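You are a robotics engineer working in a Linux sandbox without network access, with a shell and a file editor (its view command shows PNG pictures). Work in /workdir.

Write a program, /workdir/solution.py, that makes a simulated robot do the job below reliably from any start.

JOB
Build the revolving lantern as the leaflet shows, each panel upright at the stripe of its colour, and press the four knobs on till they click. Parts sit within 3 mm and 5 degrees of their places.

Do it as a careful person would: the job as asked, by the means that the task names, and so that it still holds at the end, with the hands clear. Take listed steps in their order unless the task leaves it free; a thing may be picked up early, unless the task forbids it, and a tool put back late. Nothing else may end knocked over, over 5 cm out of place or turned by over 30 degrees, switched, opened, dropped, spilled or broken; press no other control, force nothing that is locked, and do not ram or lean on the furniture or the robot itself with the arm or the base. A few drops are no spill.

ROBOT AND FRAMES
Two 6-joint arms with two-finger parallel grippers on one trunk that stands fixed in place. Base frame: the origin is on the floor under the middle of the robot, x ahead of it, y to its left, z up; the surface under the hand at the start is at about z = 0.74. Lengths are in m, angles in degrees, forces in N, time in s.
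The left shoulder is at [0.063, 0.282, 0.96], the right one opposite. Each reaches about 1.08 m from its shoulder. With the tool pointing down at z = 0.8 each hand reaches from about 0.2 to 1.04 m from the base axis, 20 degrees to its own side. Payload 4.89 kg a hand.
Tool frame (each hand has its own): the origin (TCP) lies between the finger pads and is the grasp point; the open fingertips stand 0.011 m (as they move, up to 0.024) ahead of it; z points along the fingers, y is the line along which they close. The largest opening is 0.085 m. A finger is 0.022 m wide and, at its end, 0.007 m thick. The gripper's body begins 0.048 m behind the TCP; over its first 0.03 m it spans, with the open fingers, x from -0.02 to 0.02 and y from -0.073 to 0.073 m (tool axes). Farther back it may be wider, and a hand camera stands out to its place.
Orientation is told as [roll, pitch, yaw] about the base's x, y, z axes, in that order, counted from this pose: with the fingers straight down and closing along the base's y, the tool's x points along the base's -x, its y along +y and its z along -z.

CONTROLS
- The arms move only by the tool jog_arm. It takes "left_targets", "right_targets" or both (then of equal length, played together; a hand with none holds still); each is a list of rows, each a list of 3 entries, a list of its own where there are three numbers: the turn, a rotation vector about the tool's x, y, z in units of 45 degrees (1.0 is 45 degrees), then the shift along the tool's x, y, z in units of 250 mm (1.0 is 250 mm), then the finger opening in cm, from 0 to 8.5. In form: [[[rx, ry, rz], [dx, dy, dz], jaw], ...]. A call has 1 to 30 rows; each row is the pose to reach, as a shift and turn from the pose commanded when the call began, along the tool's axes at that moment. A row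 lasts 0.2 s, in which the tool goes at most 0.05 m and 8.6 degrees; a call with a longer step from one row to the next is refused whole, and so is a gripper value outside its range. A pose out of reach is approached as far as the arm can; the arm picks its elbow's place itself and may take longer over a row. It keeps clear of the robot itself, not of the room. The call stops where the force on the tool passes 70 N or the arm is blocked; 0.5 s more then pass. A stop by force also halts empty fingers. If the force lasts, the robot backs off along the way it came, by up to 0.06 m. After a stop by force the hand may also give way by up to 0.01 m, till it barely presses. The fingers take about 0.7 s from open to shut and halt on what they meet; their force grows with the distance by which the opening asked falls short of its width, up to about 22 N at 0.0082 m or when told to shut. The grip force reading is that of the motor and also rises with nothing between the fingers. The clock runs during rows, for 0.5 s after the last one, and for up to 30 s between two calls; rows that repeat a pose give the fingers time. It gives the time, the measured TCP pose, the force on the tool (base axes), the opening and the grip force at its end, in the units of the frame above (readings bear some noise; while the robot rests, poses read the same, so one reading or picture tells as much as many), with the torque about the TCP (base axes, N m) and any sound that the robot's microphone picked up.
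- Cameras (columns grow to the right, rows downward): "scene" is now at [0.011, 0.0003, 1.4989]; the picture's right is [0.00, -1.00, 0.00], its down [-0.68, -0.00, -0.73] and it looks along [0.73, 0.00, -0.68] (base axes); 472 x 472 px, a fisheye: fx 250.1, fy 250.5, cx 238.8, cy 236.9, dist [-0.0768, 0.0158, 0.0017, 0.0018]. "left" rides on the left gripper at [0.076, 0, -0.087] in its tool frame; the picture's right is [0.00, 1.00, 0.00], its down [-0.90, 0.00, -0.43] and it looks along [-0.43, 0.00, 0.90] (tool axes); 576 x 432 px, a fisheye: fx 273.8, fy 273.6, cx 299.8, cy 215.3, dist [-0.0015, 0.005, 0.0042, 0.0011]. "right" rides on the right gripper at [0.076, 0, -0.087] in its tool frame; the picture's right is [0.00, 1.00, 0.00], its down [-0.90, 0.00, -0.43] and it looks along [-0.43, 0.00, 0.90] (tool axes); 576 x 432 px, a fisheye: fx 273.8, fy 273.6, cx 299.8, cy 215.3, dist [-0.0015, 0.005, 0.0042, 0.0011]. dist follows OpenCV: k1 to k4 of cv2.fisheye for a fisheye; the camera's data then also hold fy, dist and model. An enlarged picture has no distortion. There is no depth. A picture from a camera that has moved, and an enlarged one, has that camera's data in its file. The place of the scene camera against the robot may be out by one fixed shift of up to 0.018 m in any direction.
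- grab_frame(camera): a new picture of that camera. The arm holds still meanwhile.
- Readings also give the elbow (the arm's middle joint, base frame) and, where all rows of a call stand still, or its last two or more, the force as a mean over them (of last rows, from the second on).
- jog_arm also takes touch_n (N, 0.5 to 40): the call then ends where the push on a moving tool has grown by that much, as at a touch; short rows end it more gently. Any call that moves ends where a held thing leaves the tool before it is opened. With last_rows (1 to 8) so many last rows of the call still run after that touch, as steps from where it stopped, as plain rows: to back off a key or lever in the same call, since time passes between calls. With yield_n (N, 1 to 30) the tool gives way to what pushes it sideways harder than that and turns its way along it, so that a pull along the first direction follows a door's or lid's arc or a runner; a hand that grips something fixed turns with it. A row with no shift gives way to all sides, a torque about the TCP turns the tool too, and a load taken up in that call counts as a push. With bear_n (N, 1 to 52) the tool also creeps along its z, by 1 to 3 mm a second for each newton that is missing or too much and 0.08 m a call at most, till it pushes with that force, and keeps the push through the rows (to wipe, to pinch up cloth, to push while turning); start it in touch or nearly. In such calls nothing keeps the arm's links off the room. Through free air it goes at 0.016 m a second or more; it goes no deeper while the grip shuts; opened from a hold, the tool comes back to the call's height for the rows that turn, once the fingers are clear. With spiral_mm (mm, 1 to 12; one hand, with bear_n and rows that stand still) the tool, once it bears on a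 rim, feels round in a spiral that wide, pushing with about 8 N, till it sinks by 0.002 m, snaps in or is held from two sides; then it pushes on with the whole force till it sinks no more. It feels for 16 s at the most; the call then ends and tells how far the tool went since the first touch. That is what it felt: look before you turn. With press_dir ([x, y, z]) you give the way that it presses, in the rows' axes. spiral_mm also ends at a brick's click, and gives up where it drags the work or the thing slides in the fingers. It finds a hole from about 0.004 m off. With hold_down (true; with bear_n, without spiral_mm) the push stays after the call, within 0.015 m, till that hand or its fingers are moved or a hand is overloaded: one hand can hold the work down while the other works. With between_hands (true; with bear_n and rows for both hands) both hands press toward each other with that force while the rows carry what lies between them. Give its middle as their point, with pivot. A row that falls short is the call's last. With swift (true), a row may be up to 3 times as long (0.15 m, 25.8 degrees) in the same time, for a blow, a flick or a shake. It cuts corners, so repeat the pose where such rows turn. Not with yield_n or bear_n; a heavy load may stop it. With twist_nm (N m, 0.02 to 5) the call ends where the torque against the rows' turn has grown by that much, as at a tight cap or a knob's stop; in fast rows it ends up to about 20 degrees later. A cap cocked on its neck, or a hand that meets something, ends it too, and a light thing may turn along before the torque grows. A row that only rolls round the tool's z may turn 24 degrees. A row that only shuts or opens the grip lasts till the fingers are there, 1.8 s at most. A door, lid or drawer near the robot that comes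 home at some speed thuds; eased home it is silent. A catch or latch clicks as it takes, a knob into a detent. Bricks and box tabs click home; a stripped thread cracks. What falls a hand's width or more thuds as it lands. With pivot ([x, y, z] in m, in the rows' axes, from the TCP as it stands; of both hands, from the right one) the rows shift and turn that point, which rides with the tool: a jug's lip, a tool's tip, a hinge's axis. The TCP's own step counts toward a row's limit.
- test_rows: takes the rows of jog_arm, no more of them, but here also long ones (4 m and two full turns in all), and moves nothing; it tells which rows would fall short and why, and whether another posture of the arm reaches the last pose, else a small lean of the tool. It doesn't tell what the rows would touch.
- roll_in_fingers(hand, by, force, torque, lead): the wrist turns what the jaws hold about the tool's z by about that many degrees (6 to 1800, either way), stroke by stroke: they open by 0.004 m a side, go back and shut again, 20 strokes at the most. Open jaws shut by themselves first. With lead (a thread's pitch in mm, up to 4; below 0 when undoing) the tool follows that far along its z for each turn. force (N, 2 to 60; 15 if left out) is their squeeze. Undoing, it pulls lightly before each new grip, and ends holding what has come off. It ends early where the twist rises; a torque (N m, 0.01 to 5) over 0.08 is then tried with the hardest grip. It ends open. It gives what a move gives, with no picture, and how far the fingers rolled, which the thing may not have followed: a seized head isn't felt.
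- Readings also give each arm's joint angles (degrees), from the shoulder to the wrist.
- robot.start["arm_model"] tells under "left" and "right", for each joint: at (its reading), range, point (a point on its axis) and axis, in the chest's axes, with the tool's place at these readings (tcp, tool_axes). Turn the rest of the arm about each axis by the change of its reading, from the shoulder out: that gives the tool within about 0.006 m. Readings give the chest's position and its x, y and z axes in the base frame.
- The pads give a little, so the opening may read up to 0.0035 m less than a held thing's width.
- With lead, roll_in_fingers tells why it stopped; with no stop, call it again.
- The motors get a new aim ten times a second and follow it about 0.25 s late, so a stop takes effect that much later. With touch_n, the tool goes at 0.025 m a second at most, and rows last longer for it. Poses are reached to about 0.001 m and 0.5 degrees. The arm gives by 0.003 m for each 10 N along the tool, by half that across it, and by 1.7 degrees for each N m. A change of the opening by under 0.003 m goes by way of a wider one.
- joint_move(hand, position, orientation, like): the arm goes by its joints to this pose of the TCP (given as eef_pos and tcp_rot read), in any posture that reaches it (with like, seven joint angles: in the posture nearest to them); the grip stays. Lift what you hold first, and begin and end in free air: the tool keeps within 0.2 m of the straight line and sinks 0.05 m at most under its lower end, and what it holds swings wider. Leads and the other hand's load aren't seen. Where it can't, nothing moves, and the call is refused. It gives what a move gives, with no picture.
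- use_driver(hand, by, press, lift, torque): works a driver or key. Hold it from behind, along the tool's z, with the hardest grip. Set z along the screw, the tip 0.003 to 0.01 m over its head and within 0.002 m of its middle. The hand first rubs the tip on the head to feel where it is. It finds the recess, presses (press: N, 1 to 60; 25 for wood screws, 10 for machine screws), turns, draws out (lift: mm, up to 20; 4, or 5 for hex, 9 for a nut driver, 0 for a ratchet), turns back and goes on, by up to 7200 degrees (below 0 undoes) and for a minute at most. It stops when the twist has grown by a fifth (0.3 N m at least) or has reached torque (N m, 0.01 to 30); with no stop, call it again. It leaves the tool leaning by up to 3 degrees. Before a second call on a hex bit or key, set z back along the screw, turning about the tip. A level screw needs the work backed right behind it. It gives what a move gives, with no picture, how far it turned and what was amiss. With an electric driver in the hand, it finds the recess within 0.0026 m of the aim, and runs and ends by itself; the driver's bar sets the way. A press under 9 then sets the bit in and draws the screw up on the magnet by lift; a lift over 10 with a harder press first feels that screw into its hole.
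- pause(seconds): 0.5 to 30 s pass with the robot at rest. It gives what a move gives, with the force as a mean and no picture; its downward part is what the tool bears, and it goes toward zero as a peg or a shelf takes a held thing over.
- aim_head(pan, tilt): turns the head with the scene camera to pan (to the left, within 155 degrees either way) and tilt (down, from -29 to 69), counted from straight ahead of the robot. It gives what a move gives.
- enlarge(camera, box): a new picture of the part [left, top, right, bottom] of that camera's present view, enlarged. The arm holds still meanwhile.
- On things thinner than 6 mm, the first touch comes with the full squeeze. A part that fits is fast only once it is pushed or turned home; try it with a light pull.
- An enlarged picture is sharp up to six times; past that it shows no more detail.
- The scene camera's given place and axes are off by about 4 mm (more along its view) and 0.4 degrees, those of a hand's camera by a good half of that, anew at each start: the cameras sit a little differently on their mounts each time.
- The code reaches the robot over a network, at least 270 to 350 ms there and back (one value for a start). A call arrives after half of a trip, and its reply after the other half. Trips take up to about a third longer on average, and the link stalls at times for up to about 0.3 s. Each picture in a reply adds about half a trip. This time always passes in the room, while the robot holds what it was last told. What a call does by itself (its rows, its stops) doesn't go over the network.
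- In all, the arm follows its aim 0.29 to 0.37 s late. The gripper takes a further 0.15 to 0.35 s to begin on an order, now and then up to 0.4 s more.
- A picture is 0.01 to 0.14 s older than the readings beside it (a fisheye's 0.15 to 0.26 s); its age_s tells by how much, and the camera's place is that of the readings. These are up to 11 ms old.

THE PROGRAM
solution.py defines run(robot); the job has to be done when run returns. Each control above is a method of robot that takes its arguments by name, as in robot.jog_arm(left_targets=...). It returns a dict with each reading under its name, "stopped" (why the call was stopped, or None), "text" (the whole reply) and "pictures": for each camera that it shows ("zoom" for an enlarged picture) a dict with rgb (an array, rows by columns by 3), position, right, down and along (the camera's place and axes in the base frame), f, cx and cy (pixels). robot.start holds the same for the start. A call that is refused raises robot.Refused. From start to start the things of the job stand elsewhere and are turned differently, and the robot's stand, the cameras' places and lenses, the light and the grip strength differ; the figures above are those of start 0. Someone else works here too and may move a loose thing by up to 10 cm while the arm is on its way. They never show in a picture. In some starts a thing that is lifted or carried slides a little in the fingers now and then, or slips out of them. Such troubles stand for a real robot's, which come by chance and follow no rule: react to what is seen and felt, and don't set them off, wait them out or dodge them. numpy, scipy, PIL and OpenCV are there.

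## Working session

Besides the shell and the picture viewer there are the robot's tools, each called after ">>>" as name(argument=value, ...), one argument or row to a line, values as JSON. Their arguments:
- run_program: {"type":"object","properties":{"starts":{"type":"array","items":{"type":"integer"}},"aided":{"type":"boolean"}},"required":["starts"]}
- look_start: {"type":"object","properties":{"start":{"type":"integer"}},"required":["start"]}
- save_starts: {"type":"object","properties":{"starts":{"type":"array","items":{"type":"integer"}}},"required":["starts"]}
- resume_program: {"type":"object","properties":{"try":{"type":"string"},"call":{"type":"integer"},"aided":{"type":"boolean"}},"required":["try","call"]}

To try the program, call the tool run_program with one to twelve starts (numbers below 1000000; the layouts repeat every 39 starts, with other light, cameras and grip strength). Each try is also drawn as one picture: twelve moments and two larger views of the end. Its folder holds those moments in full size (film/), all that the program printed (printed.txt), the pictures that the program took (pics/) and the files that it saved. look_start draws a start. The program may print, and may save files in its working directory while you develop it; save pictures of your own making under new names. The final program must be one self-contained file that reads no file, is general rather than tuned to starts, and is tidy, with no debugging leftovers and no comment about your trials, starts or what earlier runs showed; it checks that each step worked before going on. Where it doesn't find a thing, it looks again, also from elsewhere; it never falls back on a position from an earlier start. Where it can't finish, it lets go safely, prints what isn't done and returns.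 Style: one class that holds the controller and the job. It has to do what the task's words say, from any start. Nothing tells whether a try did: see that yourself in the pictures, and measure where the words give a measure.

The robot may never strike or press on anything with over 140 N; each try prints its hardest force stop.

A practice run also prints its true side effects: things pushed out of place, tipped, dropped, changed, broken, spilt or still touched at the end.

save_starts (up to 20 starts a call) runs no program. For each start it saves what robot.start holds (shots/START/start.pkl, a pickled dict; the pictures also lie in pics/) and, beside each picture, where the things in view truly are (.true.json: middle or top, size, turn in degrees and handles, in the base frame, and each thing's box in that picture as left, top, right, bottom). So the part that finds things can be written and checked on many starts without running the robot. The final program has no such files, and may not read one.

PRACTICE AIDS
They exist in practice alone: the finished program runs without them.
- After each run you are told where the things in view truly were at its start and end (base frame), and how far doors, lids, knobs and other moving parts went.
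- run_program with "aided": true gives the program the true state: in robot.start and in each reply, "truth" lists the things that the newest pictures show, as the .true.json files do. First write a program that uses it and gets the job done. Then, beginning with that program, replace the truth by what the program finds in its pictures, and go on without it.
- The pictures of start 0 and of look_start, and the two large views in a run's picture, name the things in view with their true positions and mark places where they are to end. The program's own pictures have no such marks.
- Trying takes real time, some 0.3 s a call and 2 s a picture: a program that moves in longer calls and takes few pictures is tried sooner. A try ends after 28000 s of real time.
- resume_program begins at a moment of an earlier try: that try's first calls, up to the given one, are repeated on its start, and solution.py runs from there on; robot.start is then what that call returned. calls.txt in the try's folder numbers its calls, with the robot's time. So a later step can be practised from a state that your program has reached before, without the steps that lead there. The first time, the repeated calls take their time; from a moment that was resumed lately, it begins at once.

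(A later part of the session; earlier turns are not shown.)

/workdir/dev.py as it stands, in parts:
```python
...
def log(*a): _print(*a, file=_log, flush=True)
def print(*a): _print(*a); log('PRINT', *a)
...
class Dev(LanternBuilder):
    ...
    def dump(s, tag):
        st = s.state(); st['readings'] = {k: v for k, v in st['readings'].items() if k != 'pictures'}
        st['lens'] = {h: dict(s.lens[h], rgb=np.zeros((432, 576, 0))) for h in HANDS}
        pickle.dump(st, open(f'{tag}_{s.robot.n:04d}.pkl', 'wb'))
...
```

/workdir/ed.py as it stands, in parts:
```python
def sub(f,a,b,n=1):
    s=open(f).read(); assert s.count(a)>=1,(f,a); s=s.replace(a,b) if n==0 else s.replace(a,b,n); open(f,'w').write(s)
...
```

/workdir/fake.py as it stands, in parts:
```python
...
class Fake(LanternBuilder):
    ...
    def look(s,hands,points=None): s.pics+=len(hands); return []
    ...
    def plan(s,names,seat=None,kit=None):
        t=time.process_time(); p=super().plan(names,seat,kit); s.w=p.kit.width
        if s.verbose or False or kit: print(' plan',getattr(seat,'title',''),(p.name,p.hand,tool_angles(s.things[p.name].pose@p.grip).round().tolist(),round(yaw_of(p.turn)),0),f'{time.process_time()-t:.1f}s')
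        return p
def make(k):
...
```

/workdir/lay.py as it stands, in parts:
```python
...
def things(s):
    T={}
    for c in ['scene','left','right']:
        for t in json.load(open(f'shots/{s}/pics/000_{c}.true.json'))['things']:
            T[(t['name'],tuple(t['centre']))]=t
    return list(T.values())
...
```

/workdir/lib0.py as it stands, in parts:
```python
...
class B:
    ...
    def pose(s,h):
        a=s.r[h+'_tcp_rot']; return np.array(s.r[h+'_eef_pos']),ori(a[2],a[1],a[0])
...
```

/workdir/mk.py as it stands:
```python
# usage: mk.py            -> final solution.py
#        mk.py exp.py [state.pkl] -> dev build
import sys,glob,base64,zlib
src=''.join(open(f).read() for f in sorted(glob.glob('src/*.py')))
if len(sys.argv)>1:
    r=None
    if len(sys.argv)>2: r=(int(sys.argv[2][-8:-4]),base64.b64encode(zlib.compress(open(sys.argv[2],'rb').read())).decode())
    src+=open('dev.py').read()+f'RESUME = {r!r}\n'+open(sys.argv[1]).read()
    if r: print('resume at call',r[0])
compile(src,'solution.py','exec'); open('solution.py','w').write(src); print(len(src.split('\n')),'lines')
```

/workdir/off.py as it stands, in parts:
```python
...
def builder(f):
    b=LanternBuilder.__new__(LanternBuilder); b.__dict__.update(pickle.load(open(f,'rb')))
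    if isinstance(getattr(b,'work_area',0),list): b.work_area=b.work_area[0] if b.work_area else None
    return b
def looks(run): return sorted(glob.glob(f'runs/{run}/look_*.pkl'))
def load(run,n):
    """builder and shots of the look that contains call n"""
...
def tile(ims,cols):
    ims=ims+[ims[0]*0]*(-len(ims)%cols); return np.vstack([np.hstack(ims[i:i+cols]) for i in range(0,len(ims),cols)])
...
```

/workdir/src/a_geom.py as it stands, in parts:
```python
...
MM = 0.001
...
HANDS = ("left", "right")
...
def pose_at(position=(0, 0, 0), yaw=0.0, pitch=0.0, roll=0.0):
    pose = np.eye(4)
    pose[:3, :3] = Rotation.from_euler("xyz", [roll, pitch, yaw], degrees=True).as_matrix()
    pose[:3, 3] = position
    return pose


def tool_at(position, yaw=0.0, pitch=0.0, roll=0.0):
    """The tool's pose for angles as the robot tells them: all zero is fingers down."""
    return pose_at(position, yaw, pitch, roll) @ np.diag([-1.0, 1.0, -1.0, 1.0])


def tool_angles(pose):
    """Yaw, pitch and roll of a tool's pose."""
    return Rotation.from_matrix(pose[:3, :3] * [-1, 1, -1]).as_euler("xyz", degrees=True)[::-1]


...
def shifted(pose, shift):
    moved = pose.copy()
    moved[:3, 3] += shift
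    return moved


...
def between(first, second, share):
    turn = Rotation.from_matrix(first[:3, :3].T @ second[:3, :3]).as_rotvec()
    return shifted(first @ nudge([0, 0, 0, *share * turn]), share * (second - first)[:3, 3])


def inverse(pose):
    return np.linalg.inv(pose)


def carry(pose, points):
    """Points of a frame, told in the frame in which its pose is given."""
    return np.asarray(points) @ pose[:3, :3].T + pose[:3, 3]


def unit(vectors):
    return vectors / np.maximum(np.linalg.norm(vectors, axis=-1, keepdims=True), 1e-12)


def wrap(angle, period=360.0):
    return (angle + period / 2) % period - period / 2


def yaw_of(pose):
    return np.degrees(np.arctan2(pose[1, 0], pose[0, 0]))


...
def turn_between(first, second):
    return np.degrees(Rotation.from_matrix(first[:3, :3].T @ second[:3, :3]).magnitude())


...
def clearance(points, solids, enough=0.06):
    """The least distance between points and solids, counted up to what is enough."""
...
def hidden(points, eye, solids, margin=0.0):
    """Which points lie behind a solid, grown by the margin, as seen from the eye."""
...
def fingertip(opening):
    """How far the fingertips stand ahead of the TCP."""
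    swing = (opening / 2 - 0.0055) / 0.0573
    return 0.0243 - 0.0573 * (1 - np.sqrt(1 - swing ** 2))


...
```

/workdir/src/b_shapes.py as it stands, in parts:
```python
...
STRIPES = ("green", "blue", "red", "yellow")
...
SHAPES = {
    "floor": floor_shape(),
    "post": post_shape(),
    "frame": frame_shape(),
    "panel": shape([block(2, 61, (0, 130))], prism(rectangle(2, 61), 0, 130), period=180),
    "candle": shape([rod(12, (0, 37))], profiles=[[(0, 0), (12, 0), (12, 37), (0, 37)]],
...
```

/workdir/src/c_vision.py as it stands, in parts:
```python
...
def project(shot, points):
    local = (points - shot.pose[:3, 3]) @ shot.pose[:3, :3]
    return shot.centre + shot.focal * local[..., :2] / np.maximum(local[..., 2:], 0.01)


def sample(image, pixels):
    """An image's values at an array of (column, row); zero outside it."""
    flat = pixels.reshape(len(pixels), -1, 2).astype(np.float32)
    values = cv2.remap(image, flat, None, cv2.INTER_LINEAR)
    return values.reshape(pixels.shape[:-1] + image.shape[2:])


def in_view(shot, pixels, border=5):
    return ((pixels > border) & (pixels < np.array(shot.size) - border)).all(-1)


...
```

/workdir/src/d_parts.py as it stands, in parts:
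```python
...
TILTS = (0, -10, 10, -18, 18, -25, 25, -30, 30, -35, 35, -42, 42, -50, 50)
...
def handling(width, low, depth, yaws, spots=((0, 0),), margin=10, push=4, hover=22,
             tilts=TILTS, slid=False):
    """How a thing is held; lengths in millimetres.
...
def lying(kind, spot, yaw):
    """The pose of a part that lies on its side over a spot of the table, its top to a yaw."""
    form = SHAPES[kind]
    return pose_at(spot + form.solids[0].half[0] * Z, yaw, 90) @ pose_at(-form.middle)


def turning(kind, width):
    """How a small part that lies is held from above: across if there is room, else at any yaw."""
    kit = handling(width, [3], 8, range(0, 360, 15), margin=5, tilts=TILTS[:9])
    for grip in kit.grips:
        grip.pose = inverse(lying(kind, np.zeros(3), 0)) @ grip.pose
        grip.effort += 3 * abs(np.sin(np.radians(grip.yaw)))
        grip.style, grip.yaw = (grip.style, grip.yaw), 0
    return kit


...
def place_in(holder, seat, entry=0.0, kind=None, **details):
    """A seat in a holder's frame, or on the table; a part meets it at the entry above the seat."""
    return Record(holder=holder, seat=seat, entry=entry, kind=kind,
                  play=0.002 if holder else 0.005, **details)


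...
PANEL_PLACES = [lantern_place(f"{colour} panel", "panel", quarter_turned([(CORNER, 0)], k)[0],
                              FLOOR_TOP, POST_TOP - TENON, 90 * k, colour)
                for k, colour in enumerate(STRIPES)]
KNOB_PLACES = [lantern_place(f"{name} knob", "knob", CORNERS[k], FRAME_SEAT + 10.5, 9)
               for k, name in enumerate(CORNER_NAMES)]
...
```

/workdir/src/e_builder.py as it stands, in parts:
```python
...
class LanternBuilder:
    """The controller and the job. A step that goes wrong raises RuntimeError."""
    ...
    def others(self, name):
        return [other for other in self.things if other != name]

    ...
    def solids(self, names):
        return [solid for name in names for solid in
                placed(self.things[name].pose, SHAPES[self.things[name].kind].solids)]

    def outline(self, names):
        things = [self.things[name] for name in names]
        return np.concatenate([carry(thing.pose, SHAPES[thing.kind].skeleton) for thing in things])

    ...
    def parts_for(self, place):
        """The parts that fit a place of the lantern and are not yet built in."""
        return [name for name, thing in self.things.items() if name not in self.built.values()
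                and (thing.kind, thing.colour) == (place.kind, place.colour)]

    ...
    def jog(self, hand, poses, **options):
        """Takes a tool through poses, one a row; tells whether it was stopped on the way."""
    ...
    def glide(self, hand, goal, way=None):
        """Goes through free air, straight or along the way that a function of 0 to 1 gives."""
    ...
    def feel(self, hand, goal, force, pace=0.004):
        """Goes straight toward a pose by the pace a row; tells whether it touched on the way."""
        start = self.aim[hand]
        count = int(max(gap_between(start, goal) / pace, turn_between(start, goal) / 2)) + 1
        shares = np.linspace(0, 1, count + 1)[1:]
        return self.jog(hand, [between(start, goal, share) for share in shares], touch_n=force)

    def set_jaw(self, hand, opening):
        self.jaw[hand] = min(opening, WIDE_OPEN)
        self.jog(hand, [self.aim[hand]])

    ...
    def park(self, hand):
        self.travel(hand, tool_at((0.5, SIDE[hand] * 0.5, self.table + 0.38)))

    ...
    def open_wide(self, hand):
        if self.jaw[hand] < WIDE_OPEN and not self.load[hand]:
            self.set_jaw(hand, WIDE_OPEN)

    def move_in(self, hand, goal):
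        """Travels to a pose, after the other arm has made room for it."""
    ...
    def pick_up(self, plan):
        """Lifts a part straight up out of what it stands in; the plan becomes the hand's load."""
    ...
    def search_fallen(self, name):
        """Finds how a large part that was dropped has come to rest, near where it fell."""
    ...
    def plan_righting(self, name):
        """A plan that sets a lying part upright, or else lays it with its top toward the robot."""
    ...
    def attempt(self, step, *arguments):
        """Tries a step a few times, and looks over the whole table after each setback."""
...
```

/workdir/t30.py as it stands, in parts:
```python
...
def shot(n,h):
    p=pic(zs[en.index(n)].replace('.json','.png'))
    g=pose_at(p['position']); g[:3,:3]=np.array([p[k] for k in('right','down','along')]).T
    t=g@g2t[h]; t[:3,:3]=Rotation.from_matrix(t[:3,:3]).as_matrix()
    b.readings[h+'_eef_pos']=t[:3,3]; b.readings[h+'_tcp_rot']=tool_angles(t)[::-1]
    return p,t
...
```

View /workdir/v.jpg

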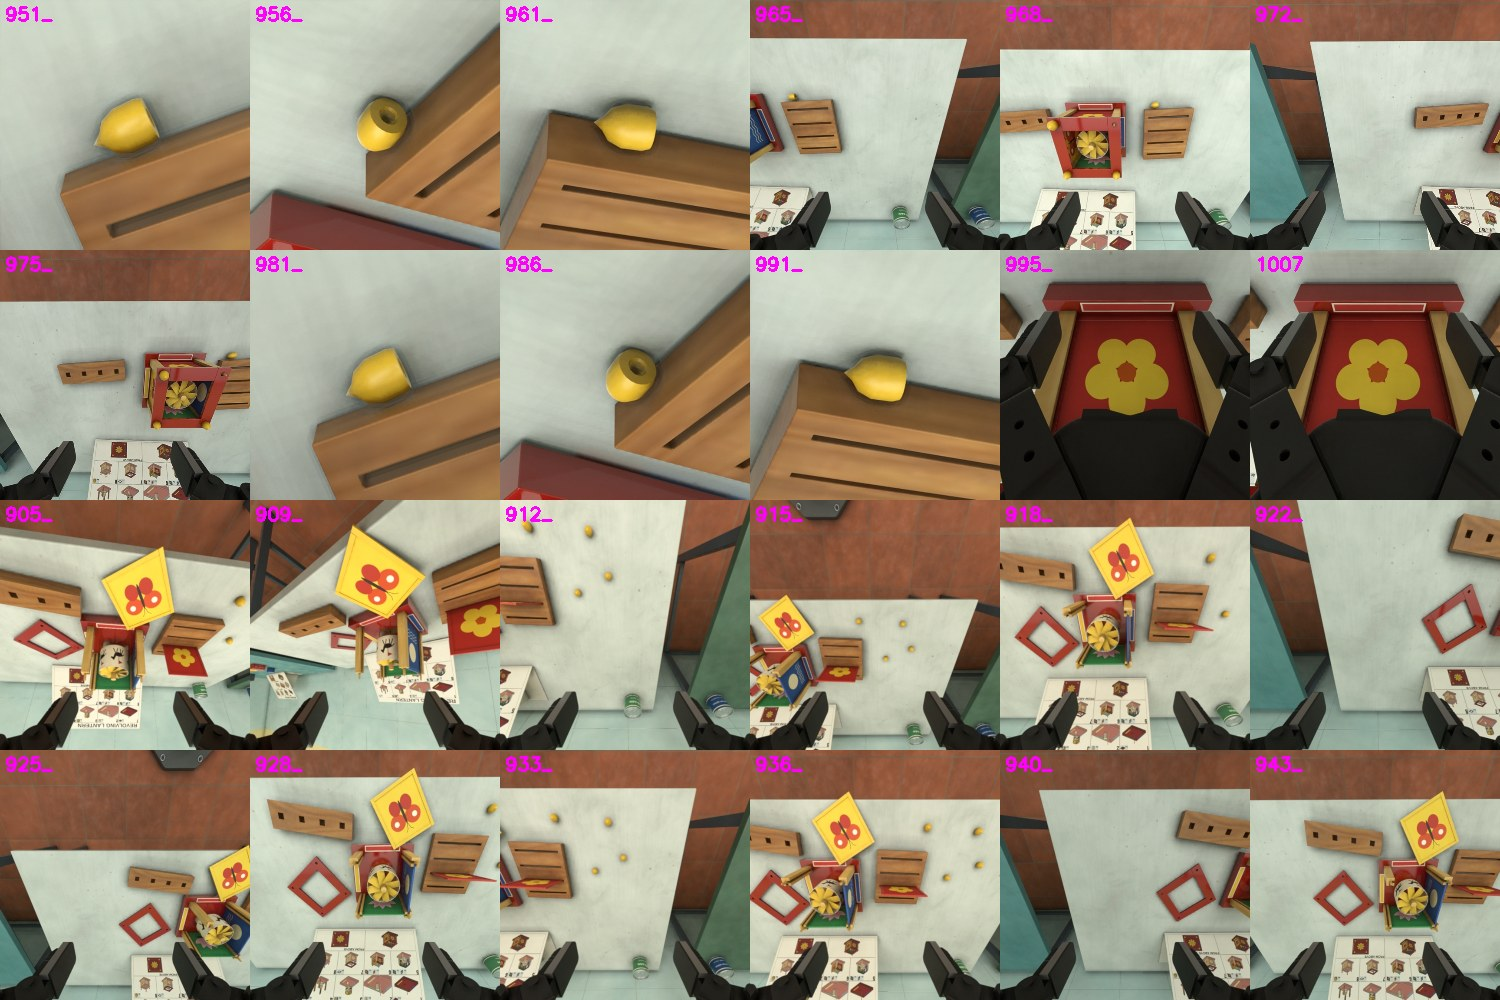

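```bash
cd /workdir; cat > t48.py <<'E'
# can a lying knob be taken, wherever it lies (also against walls)?
from fake import *
def scene(run):
    f=sorted(glob.glob(f'runs/{run}/state_*.pkl')); 
    for x in f[::-1]:
        o=builder(x)
        if len(o.built)==14: break
    b=make(0); b.verbose=False
    for k in ('things','table','fixtures','work_area','built','drawn'): setattr(b,k,getattr(o,k))
    return b
if __name__=='__main__':
  rng=np.random.default_rng(int(sys.argv[1])); ok=n=0
  for run in sys.argv[2:]:
    b=scene(run); name=b.parts_for(KNOB_PLACES[0])[0]; others=b.solids(b.others(name)); b.plan=lambda *a: LanternBuilder.plan(b,*a)
    for k in range(14):
        wall=rng.choice(['rack','floor','post block']); P=b.things[wall].pose; half=SHAPES[wall].solids[0].half
        while True:
            side=rng.integers(4); a=side%2; s=1 if side<2 else -1; p=np.zeros(3); p[1-a]=rng.uniform(-1,1)*half[1-a]; p[a]=s*(half[a]+rng.uniform(.008,.016))
            yaw=yaw_of(P)+(rng.uniform(0,360) if rng.random()<.5 else 90*(1-a)+180*rng.integers(2)+rng.normal()*6)
            b.things[name].pose=lying('knob',carry(P,p),yaw); c=clearance(b.outline([name]),others)
            if -.0005<c<.002: break
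        t=time.process_time()
        try: pl=b.plan_righting(name); r='ok %s'%tool_angles(b.things[name].pose@pl.grip).round(); ok+=1
        except RuntimeError as e: r='FAIL'
        n+=1
        if r=='FAIL' or time.process_time()-t>8: print(run,wall,('far','left','near','right')[side],carry(P,p)[:2].round(3),round(wrap(yaw-yaw_of(P))),r,f'{time.process_time()-t:.0f}s',flush=True)
  print(ok,n)
E
(timeout 500 python t48.py 1 046_start44 046_start57 > f1.txt 2>&1 &); timeout 500 python t48.py 2 046_start80 046_start90 > f2.txt 2>&1; sleep 5; cat f1.txt f2.txt; sed -n 1,341p src/c_vision.py
```

```text
046_start44 floor left [0.806 0.081] 0 FAIL 11s
046_start44 rack near [0.667 0.16 ] 94 FAIL 16s
046_start44 rack left [0.751 0.286] -175 FAIL 9s
046_start44 floor far [ 0.852 -0.066] -61 FAIL 11s
046_start44 floor far [ 0.85  -0.048] -1 FAIL 9s
046_start44 post block left [ 0.732 -0.159] 171 FAIL 13s
046_start44 floor left [0.714 0.08 ] 3 FAIL 17s
046_start44 rack right [0.812 0.1  ] 0 FAIL 12s
046_start44 rack near [0.673 0.196] 178 FAIL 14s
046_start44 floor left [0.743 0.079] -158 FAIL 15s
046_start44 rack near [0.678 0.219] 92 FAIL 10s
046_start57 rack left [0.748 0.31 ] 4 FAIL 10s
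046_start57 floor far [ 0.867 -0.019] 90 FAIL 11s
046_start57 rack right [0.82  0.143] -165 FAIL 12s
046_start57 post block far [ 0.731 -0.182] 85 FAIL 12s
046_start57 floor far [0.868 0.03 ] 95 FAIL 9s
046_start57 rack right [0.849 0.149] 158 FAIL 10s
046_start57 rack near [0.717 0.203] 127 FAIL 13s
046_start57 post block right [ 0.725 -0.361] -174 FAIL 9s
046_start57 rack far [0.906 0.26 ] 93 FAIL 8s
046_start80 floor right [ 0.712 -0.202] -3 FAIL 12s
046_start80 post block near [ 0.678 -0.272] 97 FAIL 10s
046_start80 floor left [ 0.669 -0.   ] -1 FAIL 14s
046_start80 post block right [ 0.706 -0.432] -2 FAIL 7s
046_start80 post block near [ 0.673 -0.396] -61 FAIL 8s
046_start80 floor far [ 0.834 -0.029] 55 FAIL 8s
046_start80 rack near [0.666 0.166] -171 FAIL 9s
046_start80 rack right [0.768 0.036] -128 FAIL 11s
046_start80 floor left [0.688 0.002] -96 FAIL 16s
046_start80 floor near [ 0.628 -0.138] -94 FAIL 14s
046_start90 rack near [0.673 0.329] 88 FAIL 10s
046_start90 rack left [0.761 0.357] 4 FAIL 8s
046_start90 rack near [0.668 0.286] -17 FAIL 10s
046_start90 post block right [ 0.758 -0.308] 170 FAIL 8s
046_start90 floor near [0.655 0.131] -93 FAIL 17s
046_start90 rack far [0.857 0.212] -137 FAIL 9s
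046_start90 floor near [0.655 0.148] -70 FAIL 15s
046_start90 post block near [ 0.692 -0.232] 0 FAIL 9s
046_start90 floor near [0.658 0.103] -62 FAIL 19s
046_start90 post block far [ 0.75  -0.141] -69 FAIL 12s
046_start90 rack near [0.675 0.337] -87 FAIL 10s
7 28

# --------------------------------------------------------------------------------------- vision
# A shot is an undistorted picture with its camera's pose, and the solids that may hide things.

def project(shot, points):
    local = (points - shot.pose[:3, 3]) @ shot.pose[:3, :3]
    return shot.centre + shot.focal * local[..., :2] / np.maximum(local[..., 2:], 0.01)


def sample(image, pixels):
    """An image's values at an array of (column, row); zero outside it."""
    flat = pixels.reshape(len(pixels), -1, 2).astype(np.float32)
    values = cv2.remap(image, flat, None, cv2.INTER_LINEAR)
    return values.reshape(pixels.shape[:-1] + image.shape[2:])


def in_view(shot, pixels, border=5):
    return ((pixels > border) & (pixels < np.array(shot.size) - border)).all(-1)


def colour_maps(image, table):
    """How well each pixel shows each colour, given the colour in which the table appears."""
    balanced = cv2.GaussianBlur(image, (0, 0), 0.7) / np.float32(table)
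    hue, saturation, value = cv2.split(cv2.cvtColor(balanced, cv2.COLOR_RGB2HSV))

    def ramp(values, low, high):
        return np.clip((values - low) / (high - low), 0, 1)

    def tint(middle, width, least):
        return (ramp(abs(wrap(hue - middle)), width + 4, width - 2) * ramp(value, 0.08, 0.16)
                * ramp(saturation, least - 0.1, least + 0.05))

    maps = {"red": tint(358, 14, 0.3), "wood": tint(26, 8, 0.45), "yellow": tint(46, 8, 0.5),
            "green": tint(135, 30, 0.35), "blue": tint(220, 20, 0.35),
            "table": ramp(saturation, 0.22, 0.12) * ramp(value, 0.4, 0.6)}
    maps["paint"] = np.max([maps[colour] for colour in STRIPES], axis=0)
    maps["tan"] = tint(38, 8, 0.4)
    maps["other"] = 1 - maps["yellow"]
    nearby = cv2.blur(balanced * maps["table"][..., None], (45, 45))
    contrast = balanced * cv2.blur(maps["table"], (45, 45))[..., None] / (nearby + 1e-4)
    warm = ramp(contrast[..., 0] - contrast[..., 2], 0.03, 0.07)
    maps["wax"] = (np.maximum(warm, ramp(contrast.mean(2), 1.05, 1.11))
                   * ramp(saturation, 0.33, 0.25) * ramp(value, 0.5, 0.65))
    maps["bare"] = maps["table"] * (1 - maps["wax"])
    return maps


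def search_table(form, shots, height, solids, count):
    """The best few places among solids on the table for a shape's colours, as (score, pose)."""
    if not form.probes:
        return []
    cell = 0.003
    xs, ys = np.arange(0.45, 1.25, cell), np.arange(-0.85, 0.85, cell)
    grid = np.stack(np.meshgrid(xs, ys, [height], indexing="ij"), -1)[:, :, 0]
    layers = {}
    for z, colour in {probe[2:] for probe in form.probes}:
        total, views = np.zeros(grid.shape[:2], np.float32), 0.3
        for shot in shots:
            pixels = project(shot, grid + z * MM * Z)
            seen = sample(uncovered(shot, shot.hands + solids, height + z * MM), pixels)
            total, views = total + seen * sample(shot.colours[colour], pixels), views + seen
        layers[z, colour] = np.pad(total / np.maximum(views - 0.3, 0.5), 50)
    colours = [probe[3] for probe in form.probes]
    best, best_yaw = np.zeros(grid.shape[:2]), np.zeros(grid.shape[:2])
    for yaw in np.arange(0, form.period or 1, 4):
        sums = dict.fromkeys(colours, 0)
        for x, y, z, colour in form.probes:
            offset = carry(pose_at(yaw=yaw), (x, y, 0))[:2] * MM
            row, column = 50 + np.rint(offset / cell).astype(int)
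            sums[colour] += layers[z, colour][row:row + len(xs), column:column + len(ys)]
        score = np.prod([sums[c] / colours.count(c) for c in sums], axis=0) ** (1 / len(sums))
        best_yaw[score > best] = yaw
        best = np.maximum(best, score)
    best = cv2.GaussianBlur(best, (0, 0), 0.8)
    found = []
    for _ in range(count):
        peak = np.unravel_index(best.argmax(), best.shape)
        found.append((best[peak], pose_at(grid[peak], wrap(best_yaw[peak], form.period or 360))))
        best[np.linalg.norm(grid - grid[peak], axis=-1) < form.skeleton[:, :2].max() + 0.008] = 0
    return found


def search_space(form, shots, signs, start, height, solids, count):
    """The best few poses, of any lean, for a shape that has fallen from a pose among solids.

    Each shot has a map of signs: above zero where it shows the shape, below where it cannot be.
    """
    random = np.random.default_rng(0)
    points = 0.93 * random.permutation(form.skeleton - form.middle)[:48]
    top = np.clip(carry(start, form.middle)[2] - height, 0.12, 0.22)
    spots = random.uniform((-0.2, -0.2, 0), (0.2, 0.2, top), (30000, 3)) + (*start[:2, 3], height)
    poses = nudge(np.c_[spots, random.normal(0, (0.8, 0.8, 0.3), spots.shape)])[:, None]
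    poses = poses @ pose_at(yaw=yaw_of(start))
    ways = [cv2.distanceTransform(np.uint8(sign < 0.2), cv2.DIST_L2, 3) for sign in signs]
    for size in np.geomspace(0.04, 0.001, 28):
        placings = points @ poses[..., :3, :3].swapaxes(-1, -2) + poses[..., None, :3, 3]
        scores = 0
        for shot, sign, way in zip(shots, signs, ways):
            near = np.exp(-way / np.float32(3 * size * shot.focal))
            merit = 0.6 * near + (1 - near) * np.minimum(sign, 0)
            scores += sample(merit, project(shot, placings)).mean(-1) / len(shots)
        sunk = -distance(placings.reshape(-1, 3), solids).reshape(placings.shape[:-1])
        scores -= 20 * np.maximum(height - placings[..., 2].min(-1), 0)
        scores -= 60 * np.maximum(sunk, 0).mean(-1)
        scores -= 0.3 * np.maximum(1.2 - (poses[..., :3, :3] * start[:3, :3]).sum((-1, -2)), 0)
        order = np.argsort(-scores.max(1))[:100]
        best = poses[order, scores[order].argmax(1)]
        steps = random.normal(0, 0.6 * size, (len(best), 24, 6)) / np.repeat([1, points.max()], 3)
        steps[:, 0] = 0
        poses = best[:, None] @ nudge(steps.reshape(-1, 6)).reshape(len(best), -1, 4, 4)
    found = []
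    for pose in best @ pose_at(-form.middle):
        if all(gap_between(pose, other) > 0.012 for other in found):
            found.append(pose)
    return found[:count]


def colour_share(form, pose, shots, colour):
    """How much of a shape's outline shows a colour, where the shots should see it."""
    points, shown = carry(pose, form.middle + 0.93 * (form.skeleton - form.middle)), []
    for shot in shots:
        pixels = project(shot, points)
        seen = in_view(shot, pixels) & ~hidden(points, shot.pose[:3, 3], shot.blockers, 0.001)
        shown += list(sample(shot.colours[colour], pixels)[seen])
    return sum(shown) / (len(shown) + 10)


def turn_to_grooves(pose, shots):
    """A post's pose, turned by quarters till its grooves lie where the shots show dark lines."""
    lines = np.array(list(product([9.1], (0, -6, 6), range(30, 145, 4)))) * MM
    turned, signs = [pose @ pose_at(yaw=yaw) for yaw in range(0, 360, 90)], np.zeros(4)
    for (k, side), shot in product(enumerate(turned), shots):
        points, eye = carry(side, lines), shot.pose[:3, 3]
        pixels = project(shot, points)
        seen = in_view(shot, pixels) & ~hidden(points, eye, shot.blockers, 0.001)
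        seen = (seen & (unit(eye - points) @ side[:3, 0] > 0.35)).reshape(3, -1).all(0)
        middle, *edges = sample(shot.image, pixels).sum(1).reshape(3, -1)[:, seen]
        signs[k] += np.sum(0.7 - np.minimum(middle / (np.mean(edges, axis=0) + 1), 1))
    return turned[np.argmax(signs + np.roll(signs, -1))]


def visible_edges(form, pose, shot):
    """The edge points of a shape that a shot should show, with whether each is a bold edge."""
    eye = carry(inverse(pose), shot.pose[:3, 3])
    rows = np.array([*form.edges, *(row for p in form.profiles for row in flanks(p, eye))])
    points, first, second, sort = rows[:, :3], rows[:, 6:9], rows[:, 9:12], rows[:, 12]
    toward = unit(eye - points)
    facing = ((first * toward).sum(1) > 0).astype(int) + ((second * toward).sum(1) > 0)
    keep = (facing == 1) | ((facing == 2) & (sort != SMOOTH))
    keep &= ~hidden(points + 0.0004 * (first + second), eye, form.solids)
    keep &= in_view(shot, project(shot, carry(pose, points)))
    keep &= abs((rows[:, 3:6] * toward).sum(1)) < 0.985
    keep[keep] = ~hidden(carry(pose, points[keep]), shot.pose[:3, 3], shot.blockers, 0.0005)
    return rows[keep], ((facing == 1) | (sort >= MARK))[keep]


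def edge_pixels(shot, pose, rows):
    """Where edge points fall in a shot, and the edges' normals there."""
    pixels = project(shot, carry(pose, rows[:, :3]))
    along = unit(project(shot, carry(pose, rows[:, :3] + 1e-4 * rows[:, 3:6])) - pixels)
    return pixels, np.stack([along[:, 1], -along[:, 0]], 1)


def edge_motion(shot, pose, rows, pivot):
    """How many pixels edge points move across their edges for each nudge about the pivot."""
    pixels, normals = edge_pixels(shot, pose, rows)
    moves = pivot @ nudge(1e-5 * np.eye(6)) @ inverse(pivot) @ pose
    return np.stack([((project(shot, carry(move, rows[:, :3])) - pixels) * normals).sum(1)
                     for move in moves], 1) / 1e-5


def find_edges(shot, pose, rows, reach):
    """For each edge point the way to the likeliest edge across it, in pixels, and its weight."""
    pixels, normals = edge_pixels(shot, pose, rows)
    steps = np.arange(-reach - 1, reach + 1.01, 0.5)
    places = pixels[:, None] + steps[:, None] * normals[:, None]
    by_column, by_row = sample(shot.slopes[0], places), sample(shot.slopes[1], places)
    across = by_column * normals[:, None, :1] + by_row * normals[:, None, 1:]
    along = by_row * normals[:, None, :1] - by_column * normals[:, None, 1:]
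    strength = np.linalg.norm(across, axis=2)
    white = rows[:, 12] == WHITE_LINE
    strength[white] = np.maximum(across[white].sum(2), 0)
    middle, before, after = strength[:, 1:-1], strength[:, :-2], strength[:, 2:]
    is_peak = (middle >= before) & (middle > after)
    is_peak &= middle > 2 * np.linalg.norm(along[:, 1:-1], axis=2)
    merit = is_peak * np.sqrt(middle) * np.exp(-0.5 * (steps[1:-1] / reach) ** 2)
    pick = np.arange(len(rows)), merit.argmax(1)
    middle, before, after = middle[pick], before[pick], after[pick]
    offset = steps[1:-1][pick[1]] + 0.25 * (before - after) / (before - 2 * middle + after - 1e-6)
    weight = is_peak[pick] * np.clip((middle - 1.2) / 3, 0, 1)
    return np.where(weight > 0, offset, 0), weight


def search_edges(form, pose, shots, spread, pivot):
    """Poses within twice the spread at which the shape's bold edges fall best on the pictures'."""
    views = []
    for shot in shots:
        rows, bold = visible_edges(form, pose, shot)
        if bold.sum() > 5:
            views.append((shot, rows[bold][::bold.sum() // 120 + 1]))
    if not views:
        return []
    motion = np.concatenate([edge_motion(shot, pose, rows, pivot) for shot, rows in views])
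    speed = np.sqrt((motion ** 2).mean(0)) * 1.4 + 1e-6
    step = 1.5
    while np.prod(2 * np.rint(2 * spread * speed / step) + 1) > 5000:
        step *= 1.3
    ticks = [np.arange(-n, n + 1) * step for n in np.rint(2 * spread * speed / step)]
    trials = np.array(list(product(*ticks))) / speed
    while True:
        moves = pivot @ nudge(trials) @ inverse(pivot) @ pose
        score = 0
        for shot, rows in views:
            normals = edge_pixels(shot, pose, rows)[1]
            doubled = np.stack([normals[:, 0] ** 2 - normals[:, 1] ** 2, 2 * normals.prod(1)], 1)
            points = rows[:, :3] @ moves[:, :3, :3].transpose(0, 2, 1) + moves[:, None, :3, 3]
            field = cv2.GaussianBlur(shot.field, (0, 0), 0.5 * step)
            score = score + (sample(field, project(shot, points)) * doubled).sum((1, 2))
        score = score * np.exp(-0.015 * ((trials / (spread + 1e-9)) ** 2).sum(1))
        chosen = []
        for k in np.argsort(-score)[:400]:
            if all(abs((trials[k] - trials[j]) * speed).max() > 1.5 * step for j in chosen):
                chosen.append(k)
                if len(chosen) == 6:
                    break
        if step < 2.5:
            return list(moves[chosen[:3]])
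        step /= 2
        ticks = [(-step, 0, step) if wide else (0,) for wide in 2 * spread * speed > step]
        trials = (trials[chosen, None] + np.array(list(product(*ticks))) / speed).reshape(-1, 6)


def refine_edges(form, pose, guess, shots, spread, pivot):
    """Pulls a shape's edges onto the pictures'; gives the pose and the share of edges that fit."""
    free = spread > 0
    for reach in (4, 3, 2, 2, 1.5):
        motions, offsets, weights, counted = [], [], [], []
        for shot in shots:
            rows, bold = visible_edges(form, pose, shot)
            if bold.sum() > 5:
                offset, weight = find_edges(shot, pose, rows, reach)
                motions.append(edge_motion(shot, pose, rows, pivot)[:, free])
                offsets.append(offset)
                weights.append(weight * np.where(bold, 1, 0.3 * (reach < 3)))
                counted.append(bold)
        if not motions:
            return Record(pose=pose, match=0.0)
        motion, offset, weight, bold = map(np.concatenate, (motions, offsets, weights, counted))
        moved = inverse(pivot) @ pose @ inverse(guess) @ pivot
        moved = np.r_[moved[:3, 3], Rotation.from_matrix(moved[:3, :3]).as_rotvec()][free]
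        step = np.zeros(6)
        for _ in range(5):
            trust = 0.5 * weight / (1 + ((offset - motion @ step[free]) / (0.35 * reach)) ** 2)
            step[free] = np.linalg.solve(
                motion.T @ (motion * trust[:, None]) + np.diag(spread[free] ** -2.0),
                motion.T @ (offset * trust) - moved / spread[free] ** 2)
        pose = pivot @ nudge(step) @ inverse(pivot) @ pose
    return Record(pose=pose, match=np.minimum(3 * weight[bold], 1).sum() / max(bold.sum(), 25))


def fit_shape(form, guess, shots, spread, pivot=None):
    """A shape's pose in the shots near a guess, and the share of its edges that were found.

    The spread is the guess's doubt along and about the axes of the pivot, in mm and degrees.
    """
    pivot = guess if pivot is None else pivot
    spread = np.r_[np.array(spread[:3]) * MM, np.radians(spread[3:])]
    starts = [guess] + search_edges(form, guess, shots, spread, pivot)
    return best_of(refine_edges(form, start, guess, shots, spread, pivot) for start in starts)


def best_of(fits):
    return max(fits, key=lambda fit: fit.match)


def make_shot(picture, tool, mount_error, hands):
    """A shot from an enlarged picture, with the images that the edge searches work on."""
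    given = pose_at(picture["position"])
    axes = np.array([picture["right"], picture["down"], picture["along"]]).T
    given[:3, :3] = Rotation.from_matrix(axes).as_matrix()
    image = np.asarray(picture["rgb"], np.float32)
    smooth = cv2.GaussianBlur(image, (0, 0), 0.9)
    slopes = [cv2.Scharr(smooth, -1, *order) / 32 for order in ((1, 0), (0, 1))]
    xx, yy, xy = [(slopes[a] * slopes[b]).sum(2) for a, b in ((0, 0), (1, 1), (0, 1))]
    return Record(pose=tool @ mount_error @ inverse(tool) @ given, tool=tool, focal=picture["f"],
                  centre=np.array([picture["cx"], picture["cy"]]), size=image.shape[1::-1],
                  image=image, slopes=slopes, hands=hands, blockers=hands,
                  field=np.dstack([xx - yy, 2 * xy]) / (xx + yy + 16)[..., None])


def uncovered(shot, solids, height):
    """A map of where a shot looks down to a height past the solids."""
    pixels = np.stack(np.meshgrid(*[np.arange(0, n, 4) + 1.5 for n in shot.size]), -1)
    rays = np.dstack([(pixels - shot.centre) / shot.focal, np.ones(pixels.shape[:2])])
    rays = rays @ shot.pose[:3, :3].T
    eye = shot.pose[:3, 3]
    ground = eye + rays * (height - eye[2]) / np.minimum(rays[..., 2:], -0.05)
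    free = ~hidden(ground.reshape(-1, 3), eye, solids, 0.002).reshape(pixels.shape[:2])
    return cv2.resize(free.astype(np.float32), shot.size)


def add_colours(shot, height):
    """Gives a shot of the table its colour maps, and a map of where no hand is in the way."""
    shot.open, image = uncovered(shot, shot.hands, height), shot.image
    pale = (shot.open > 0.5) & (image.min(2) > 0.72 * image.max(2)) & (image.max(2) > 70)
    shot.colours = colour_maps(image, np.median(image[pale], axis=0) if pale.any() else 200)


def solve_mounts(floor, views):
    """The floor's pose and each camera's error on its mount, from (hand, shot) views of the floor.

    Each view may be a little out of its given place; also gives by how much they mostly are.
    """
    marks = []
    for hand, shot in views:
        pose = fit_shape(SHAPES["floor"], floor, [shot], (4, 4, 4, 0.3, 0.3, 1.5)).pose
        rows = visible_edges(SHAPES["floor"], pose, shot)[0]
        rows = rows[rows[:, 12] == WHITE_LINE]
        pixels, normals = edge_pixels(shot, pose, rows)
        offset, weight = find_edges(shot, pose, rows, 1.5)
        marks.append((rows[:, :3], pixels + offset[:, None] * normals,
                      normals * ((weight > 0.5) & (abs(offset) < 0.8))[:, None]))
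    doubt = np.r_[0.01, 0.01, 0.0005, 0.01, ([0.003] * 3 + [0.004] * 3) * 2,
                  [0.0003] * 3 * len(views)]

    def unpack(scaled):
        values = scaled * doubt
        errors = CAMERA_MOUNT @ nudge(values[4:16].reshape(2, 6)) @ inverse(CAMERA_MOUNT)
        return (floor @ nudge([*values[:3], 0, 0, values[3]]), dict(zip(HANDS, errors)),
                values[16:].reshape(-1, 3))

    def misfits(scaled):
        pose, errors, shifts = unpack(scaled)
        parts = [scaled]
        for (hand, shot), (points, pixels, normals), shift in zip(views, marks, shifts):
            seen = shot.tool @ inverse(shot.tool @ errors[hand]) @ shifted(pose, shift)
            parts.append(((project(shot, carry(seen, points)) - pixels) * normals).sum(1))
        return np.concatenate(parts)

    pose, errors, shifts = unpack(least_squares(misfits, np.zeros(len(doubt))).x)
    return pose, errors, np.percentile(abs(shifts).max(1), 80)
```

```bash
cd /workdir; cat ed.py; python - <<'E'
from ed import *
sub(D,'''    """How a small part that lies is held from above: across if there is room, else at any yaw."""
    kit = handling(width, [3], 8, range(0, 360, 15), margin=5, tilts=TILTS[:9])
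    for grip in kit.grips:
        grip.pose = inverse(lying(kind, np.zeros(3), 0)) @ grip.pose
        grip.effort += 3 * abs(np.sin(np.radians(grip.yaw)))
''','''    """How a small part that lies is held from above.

    That is across its middle if there is room, else at any yaw and with the edge of the pads.
    """
    kit = handling(width, [3], 8, range(0, 360, 15), ((0, 0), (-6, 0), (6, 0)), 5, tilts=TILTS[:9])
    for grip in kit.grips:
        grip.pose = inverse(lying(kind, np.zeros(3), 0)) @ grip.pose
        grip.effort += 3 * abs(np.sin(np.radians(grip.yaw))) + abs(grip.style[1]) / 6
''')
E
(timeout 560 python t48.py 1 046_start44 046_start57 > f1.txt 2>&1 &); timeout 560 python t48.py 2 046_start80 046_start90 > f2.txt 2>&1; sleep 5; cat f1.txt f2.txt
```

```text
def sub(f,a,b,n=1):
    s=open(f).read(); assert s.count(a)>=1,(f,a); s=s.replace(a,b) if n==0 else s.replace(a,b,n); open(f,'w').write(s)
def cut(f,a,b,new):
    """replace from a up to (not including) b"""
    s=open(f).read(); i=s.index(a); j=s.index(b,i) if b else len(s); open(f,'w').write(s[:i]+new+s[j:])
A,B,C,D,E='src/a_geom.py','src/b_shapes.py','src/c_vision.py','src/d_parts.py','src/e_builder.py'
046_start44 floor far [ 0.852 -0.066] -61 FAIL 33s
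046_start44 floor far [ 0.85  -0.048] -1 FAIL 27s
046_start44 floor left [0.743 0.079] -158 FAIL 39s
046_start57 post block left [ 0.677 -0.134] -175 FAIL 13s
5 28
046_start80 floor right [ 0.712 -0.202] -3 FAIL 37s
046_start80 floor far [ 0.834 -0.029] 55 FAIL 23s
046_start80 floor near [ 0.628 -0.138] -94 ok [ -4. -18.   0.] 14s
046_start90 floor near [0.655 0.131] -93 ok [ -1. -18.   0.] 11s
046_start90 floor near [0.658 0.103] -62 ok [  0. -18.   0.] 16s
26 28
```

```bash
cd /workdir; cat f1.txt | tr -s ' \0' | tail -8; cat > t49.py <<'E'
from off import *
def face(shot,pose,side,n=2):
    y,z=np.meshgrid(np.arange(-61,61,1/n)+.5/n,130-np.arange(0,130,1/n)-.5/n)
    P=np.dstack([0*y+2*side,side*y,z])*MM
    return sample(shot.image,project(shot,carry(pose,P.reshape(-1,3)).reshape(P.shape)))
best={}
for run in ('046_start44','046_start80','046_start90','046_start57'):
    for f in looks(run):
        b=builder(f); ld=b.load['left'] or b.load['right']
        names=[n for n,t in b.things.items() if t.kind=='panel' and t.holder=='floor']+([ld.name] if ld and ld.name.startswith('panel') else [])
        if not names or len(b.built)>10: continue
        b,shots=load(run,int(f[-8:-4]))
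        for s in shots:
            for n in names:
                t=b.things[n]; eye=carry(inverse(t.pose),s.pose[:3,3]); side=np.sign(eye[0])
                pts=carry(t.pose,np.array(list(product([2.5*side],range(-50,51,10),range(10,121,10))))*MM)
                vis=(in_view(s,project(s,pts))&~hidden(pts,s.pose[:3,3],s.hands+b.solids(b.others(n)))).mean()
                q=vis**3*abs(unit(eye-[0,0,.065])[0])
                yaw=wrap(yaw_of(t.pose)); k=(t.colour,int(side))
                if q>best.get(k,(0,))[0]: best[k]=(q,face(s,t.pose,side))
print({k:round(v[0],2) for k,v in best.items()})
ims=[best.get((c,s),(0,np.zeros((260,244,3))))[1] for s in (1,-1) for c in STRIPES]
cv2.imwrite('v.jpg',tile(ims,4)[:,:,::-1]); pickle.dump(best,open('faces.pkl','wb'))
E
python t49.py
```

```text
046_start44 floor far [ 0.852 -0.066] -61 FAIL 33s
046_start44 floor far [ 0.85 -0.048] -1 FAIL 27s
046_start44 floor left [0.743 0.079] -158 FAIL 39s
046_start57 floor far [ 0.867 -0.019] 90 FAIL 31s
046_start57 post block left [ 0.677 -0.134] -175 FAIL 13s
5 28
{('blue', -1): np.float64(0.59), ('blue', 1): np.float64(0.59), ('green', -1): np.float64(0.7), ('green', 1): np.float64(0.69), ('yellow', -1): np.float64(0.63), ('yellow', 1): np.float64(0.43), ('red', -1): np.float64(0.52), ('red', 1): np.float64(0.55)}[ WARN:0@10.403] global loadsave.cpp:1063 imwrite_ Unsupported depth image for selected encoder is fallbacked to CV_8U.
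```

View /workdir/v.jpg

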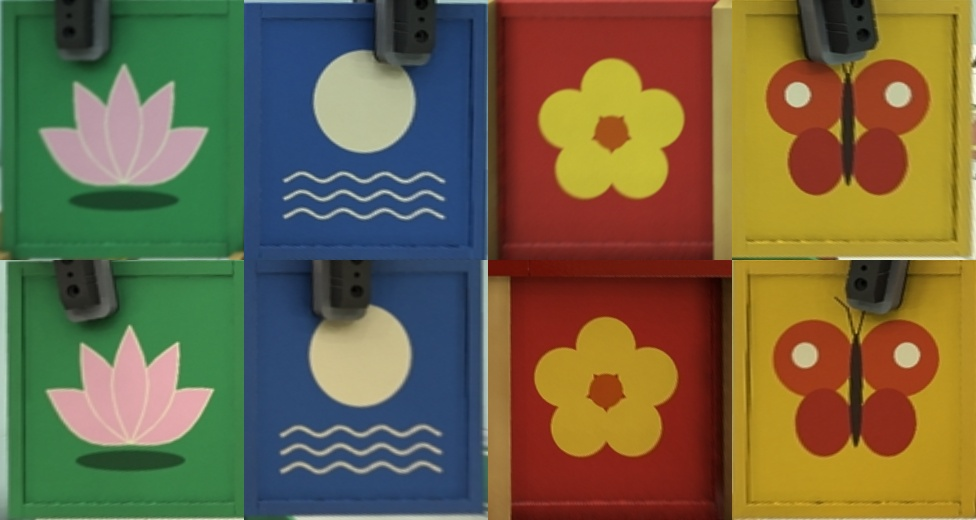

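```bash
cd /workdir; cat > xw.py <<'E'
# friction test: lay a panel flat, press on it and drag; then real drops
def experiment(b):
    rng=np.random.default_rng(1)
    for s in (b.calibrate,b.take_stock): b.attempt(s)
    name='panel 0' if b.things['panel 0'].pose[0,3]<b.things['panel 3'].pose[0,3] else 'panel 3'
    F=b.things['floor'].pose; spot=pose_at(carry(F,(-.115,.0,.004)),0,-20)
    load=b.plan([name],place_in(None,spot)); b.pick_up(load); hand=load.hand
    b.move_in(hand,shifted(spot@load.turn@load.grip,.05*Z)); b.feel(hand,spot@load.turn@load.grip,3); b.things[name].pose=spot
    b.load[hand]=None; b.set_jaw(hand,.085); b.glide(hand,shifted(b.aim[hand],.1*Z))
    t=b.things[name]; t.holder=None; t.sunk=0; t.pose=pose_at(carry(F,(-.115,0,.002)),0,-90); t.fall=Record(pose=t.pose,place=PANEL_PLACES[0])
    b.search_fallen(name)
    for force,move,turn,gap in ((5,(0,-.04,0),0,.05),(12,(0,.04,0),0,.05),(8,(0,0,0),30,.07),(3,(0,.0,0),-30,.07)):
        c=carry(t.pose,(0,0,.065)); top=tool_at(c+(.002+fingertip(gap))*Z,0)
        b.move_in(hand,shifted(top,.1*Z)); b.set_jaw(hand,gap); b.glide(hand,shifted(top,.01*Z)); b.feel(hand,shifted(top,-.005*Z),2,.001)
        s=b.aim[hand]; g=shifted(s@pose_at(yaw=turn),np.array(move)); before=t.pose
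        b.jog(hand,[s]*3,bear_n=force); s=b.aim[hand]; g=shifted(s@pose_at(yaw=turn),np.array(move))
        b.jog(hand,[between(s,g,k/12) for k in range(1,13)],bear_n=force)
        b.glide(hand,shifted(b.aim[hand],.14*Z)); b.open_wide(hand); sh=b.look([hand],b.outline([name]))
        t.fall.pose=t.pose; b.search_fallen(name); log('PRINT DRAG',force,move,turn,(carry(t.pose,(0,0,.065))-c).round(4),round(turn_between(before,t.pose)))
    for h in HANDS: b.park(h)
E
python mk.py xw.py
```

```text
2048 lines
```

>>> run_program(
  starts=[7],
)

```text
start 7: the program ran to its end; ended at 381 s after 142 calls; force stops 0; side effects: none; picture: runs/049_start7/film.png
truly, at the start (base frame, m): stub candle middle [0.683, -0.377, 0.759], turned -29.0 degrees; picture drum middle [0.957, 0.284, 0.784], turned 125.0 degrees; grooved post middle [0.793, -0.273, 0.836], turned -77.0 degrees; grooved post middle [0.804, -0.324, 0.836], turned -77.0 degrees; grooved post middle [0.816, -0.374, 0.836], turned -77.0 degrees; grooved post middle [0.827, -0.425, 0.836], turned -77.0 degrees; red blossom panel middle [0.808, 0.084, 0.813], turned -86.0 degrees; yellow butterfly panel middle [0.724, 0.077, 0.813], turned -86.0 degrees; green lotus panel middle [0.85, 0.087, 0.813], turned -86.0 degrees; blue moon panel middle [0.766, 0.08, 0.813], turned -86.0 degrees; top frame middle [0.783, -0.634, 0.744], turned -1.0 degrees; corner knob middle [0.737, 0.194, 0.752], turned 106.0 degrees; corner knob middle [0.777, 0.326, 0.752], turned -73.0 degrees; corner knob middle [0.846, 0.225, 0.752], turned 81.0 degrees; corner knob middle [0.693, 0.288, 0.752], turned -111.0 degrees; panel block middle [0.79, 0.082, 0.753], turned -86.0 degrees
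truly, at the end (base frame, m): stub candle middle [0.683, -0.377, 0.759], turned -29.0 degrees; picture drum middle [0.957, 0.284, 0.784], turned 125.0 degrees; grooved post middle [0.793, -0.273, 0.836], turned -77.0 degrees; grooved post middle [0.804, -0.324, 0.836], turned -77.0 degrees; grooved post middle [0.816, -0.374, 0.836], turned -77.0 degrees; grooved post middle [0.827, -0.425, 0.836], turned -77.0 degrees; red blossom panel middle [0.808, 0.084, 0.813], turned -86.0 degrees; yellow butterfly panel middle [0.656, -0.118, 0.742], turned -89.0 degrees; green lotus panel middle [0.85, 0.087, 0.813], turned -86.0 degrees; blue moon panel middle [0.766, 0.08, 0.813], turned -86.0 degrees; top frame middle [0.783, -0.634, 0.744], turned -1.0 degrees; corner knob middle [0.737, 0.194, 0.752], turned 106.0 degrees; corner knob middle [0.777, 0.326, 0.752], turned -73.0 degrees; corner knob middle [0.846, 0.225, 0.752], turned 81.0 degrees; corner knob middle [0.693, 0.288, 0.752], turned -111.0 degrees; lantern floor middle [0.825, -0.12, 0.808], turned -90.0 degrees
d,shifted(b.aim[hand],.14*Z)); b.open_wide(hand); sh=b.look([hand],b.outline([name]))
    ~~~~~~~^^^^^^^^^^^^^^^^^^^^^^^^^^^^^^^^^
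  File "solution.py", line 1052, in glide
    raise RuntimeError(f"the {hand} arm was stopped: {self.readings['stopped']}")
RuntimeError: the right arm was stopped: stopped in row 4 (right hand): the held thing left the tool; the commanded pose is now the measured one
```

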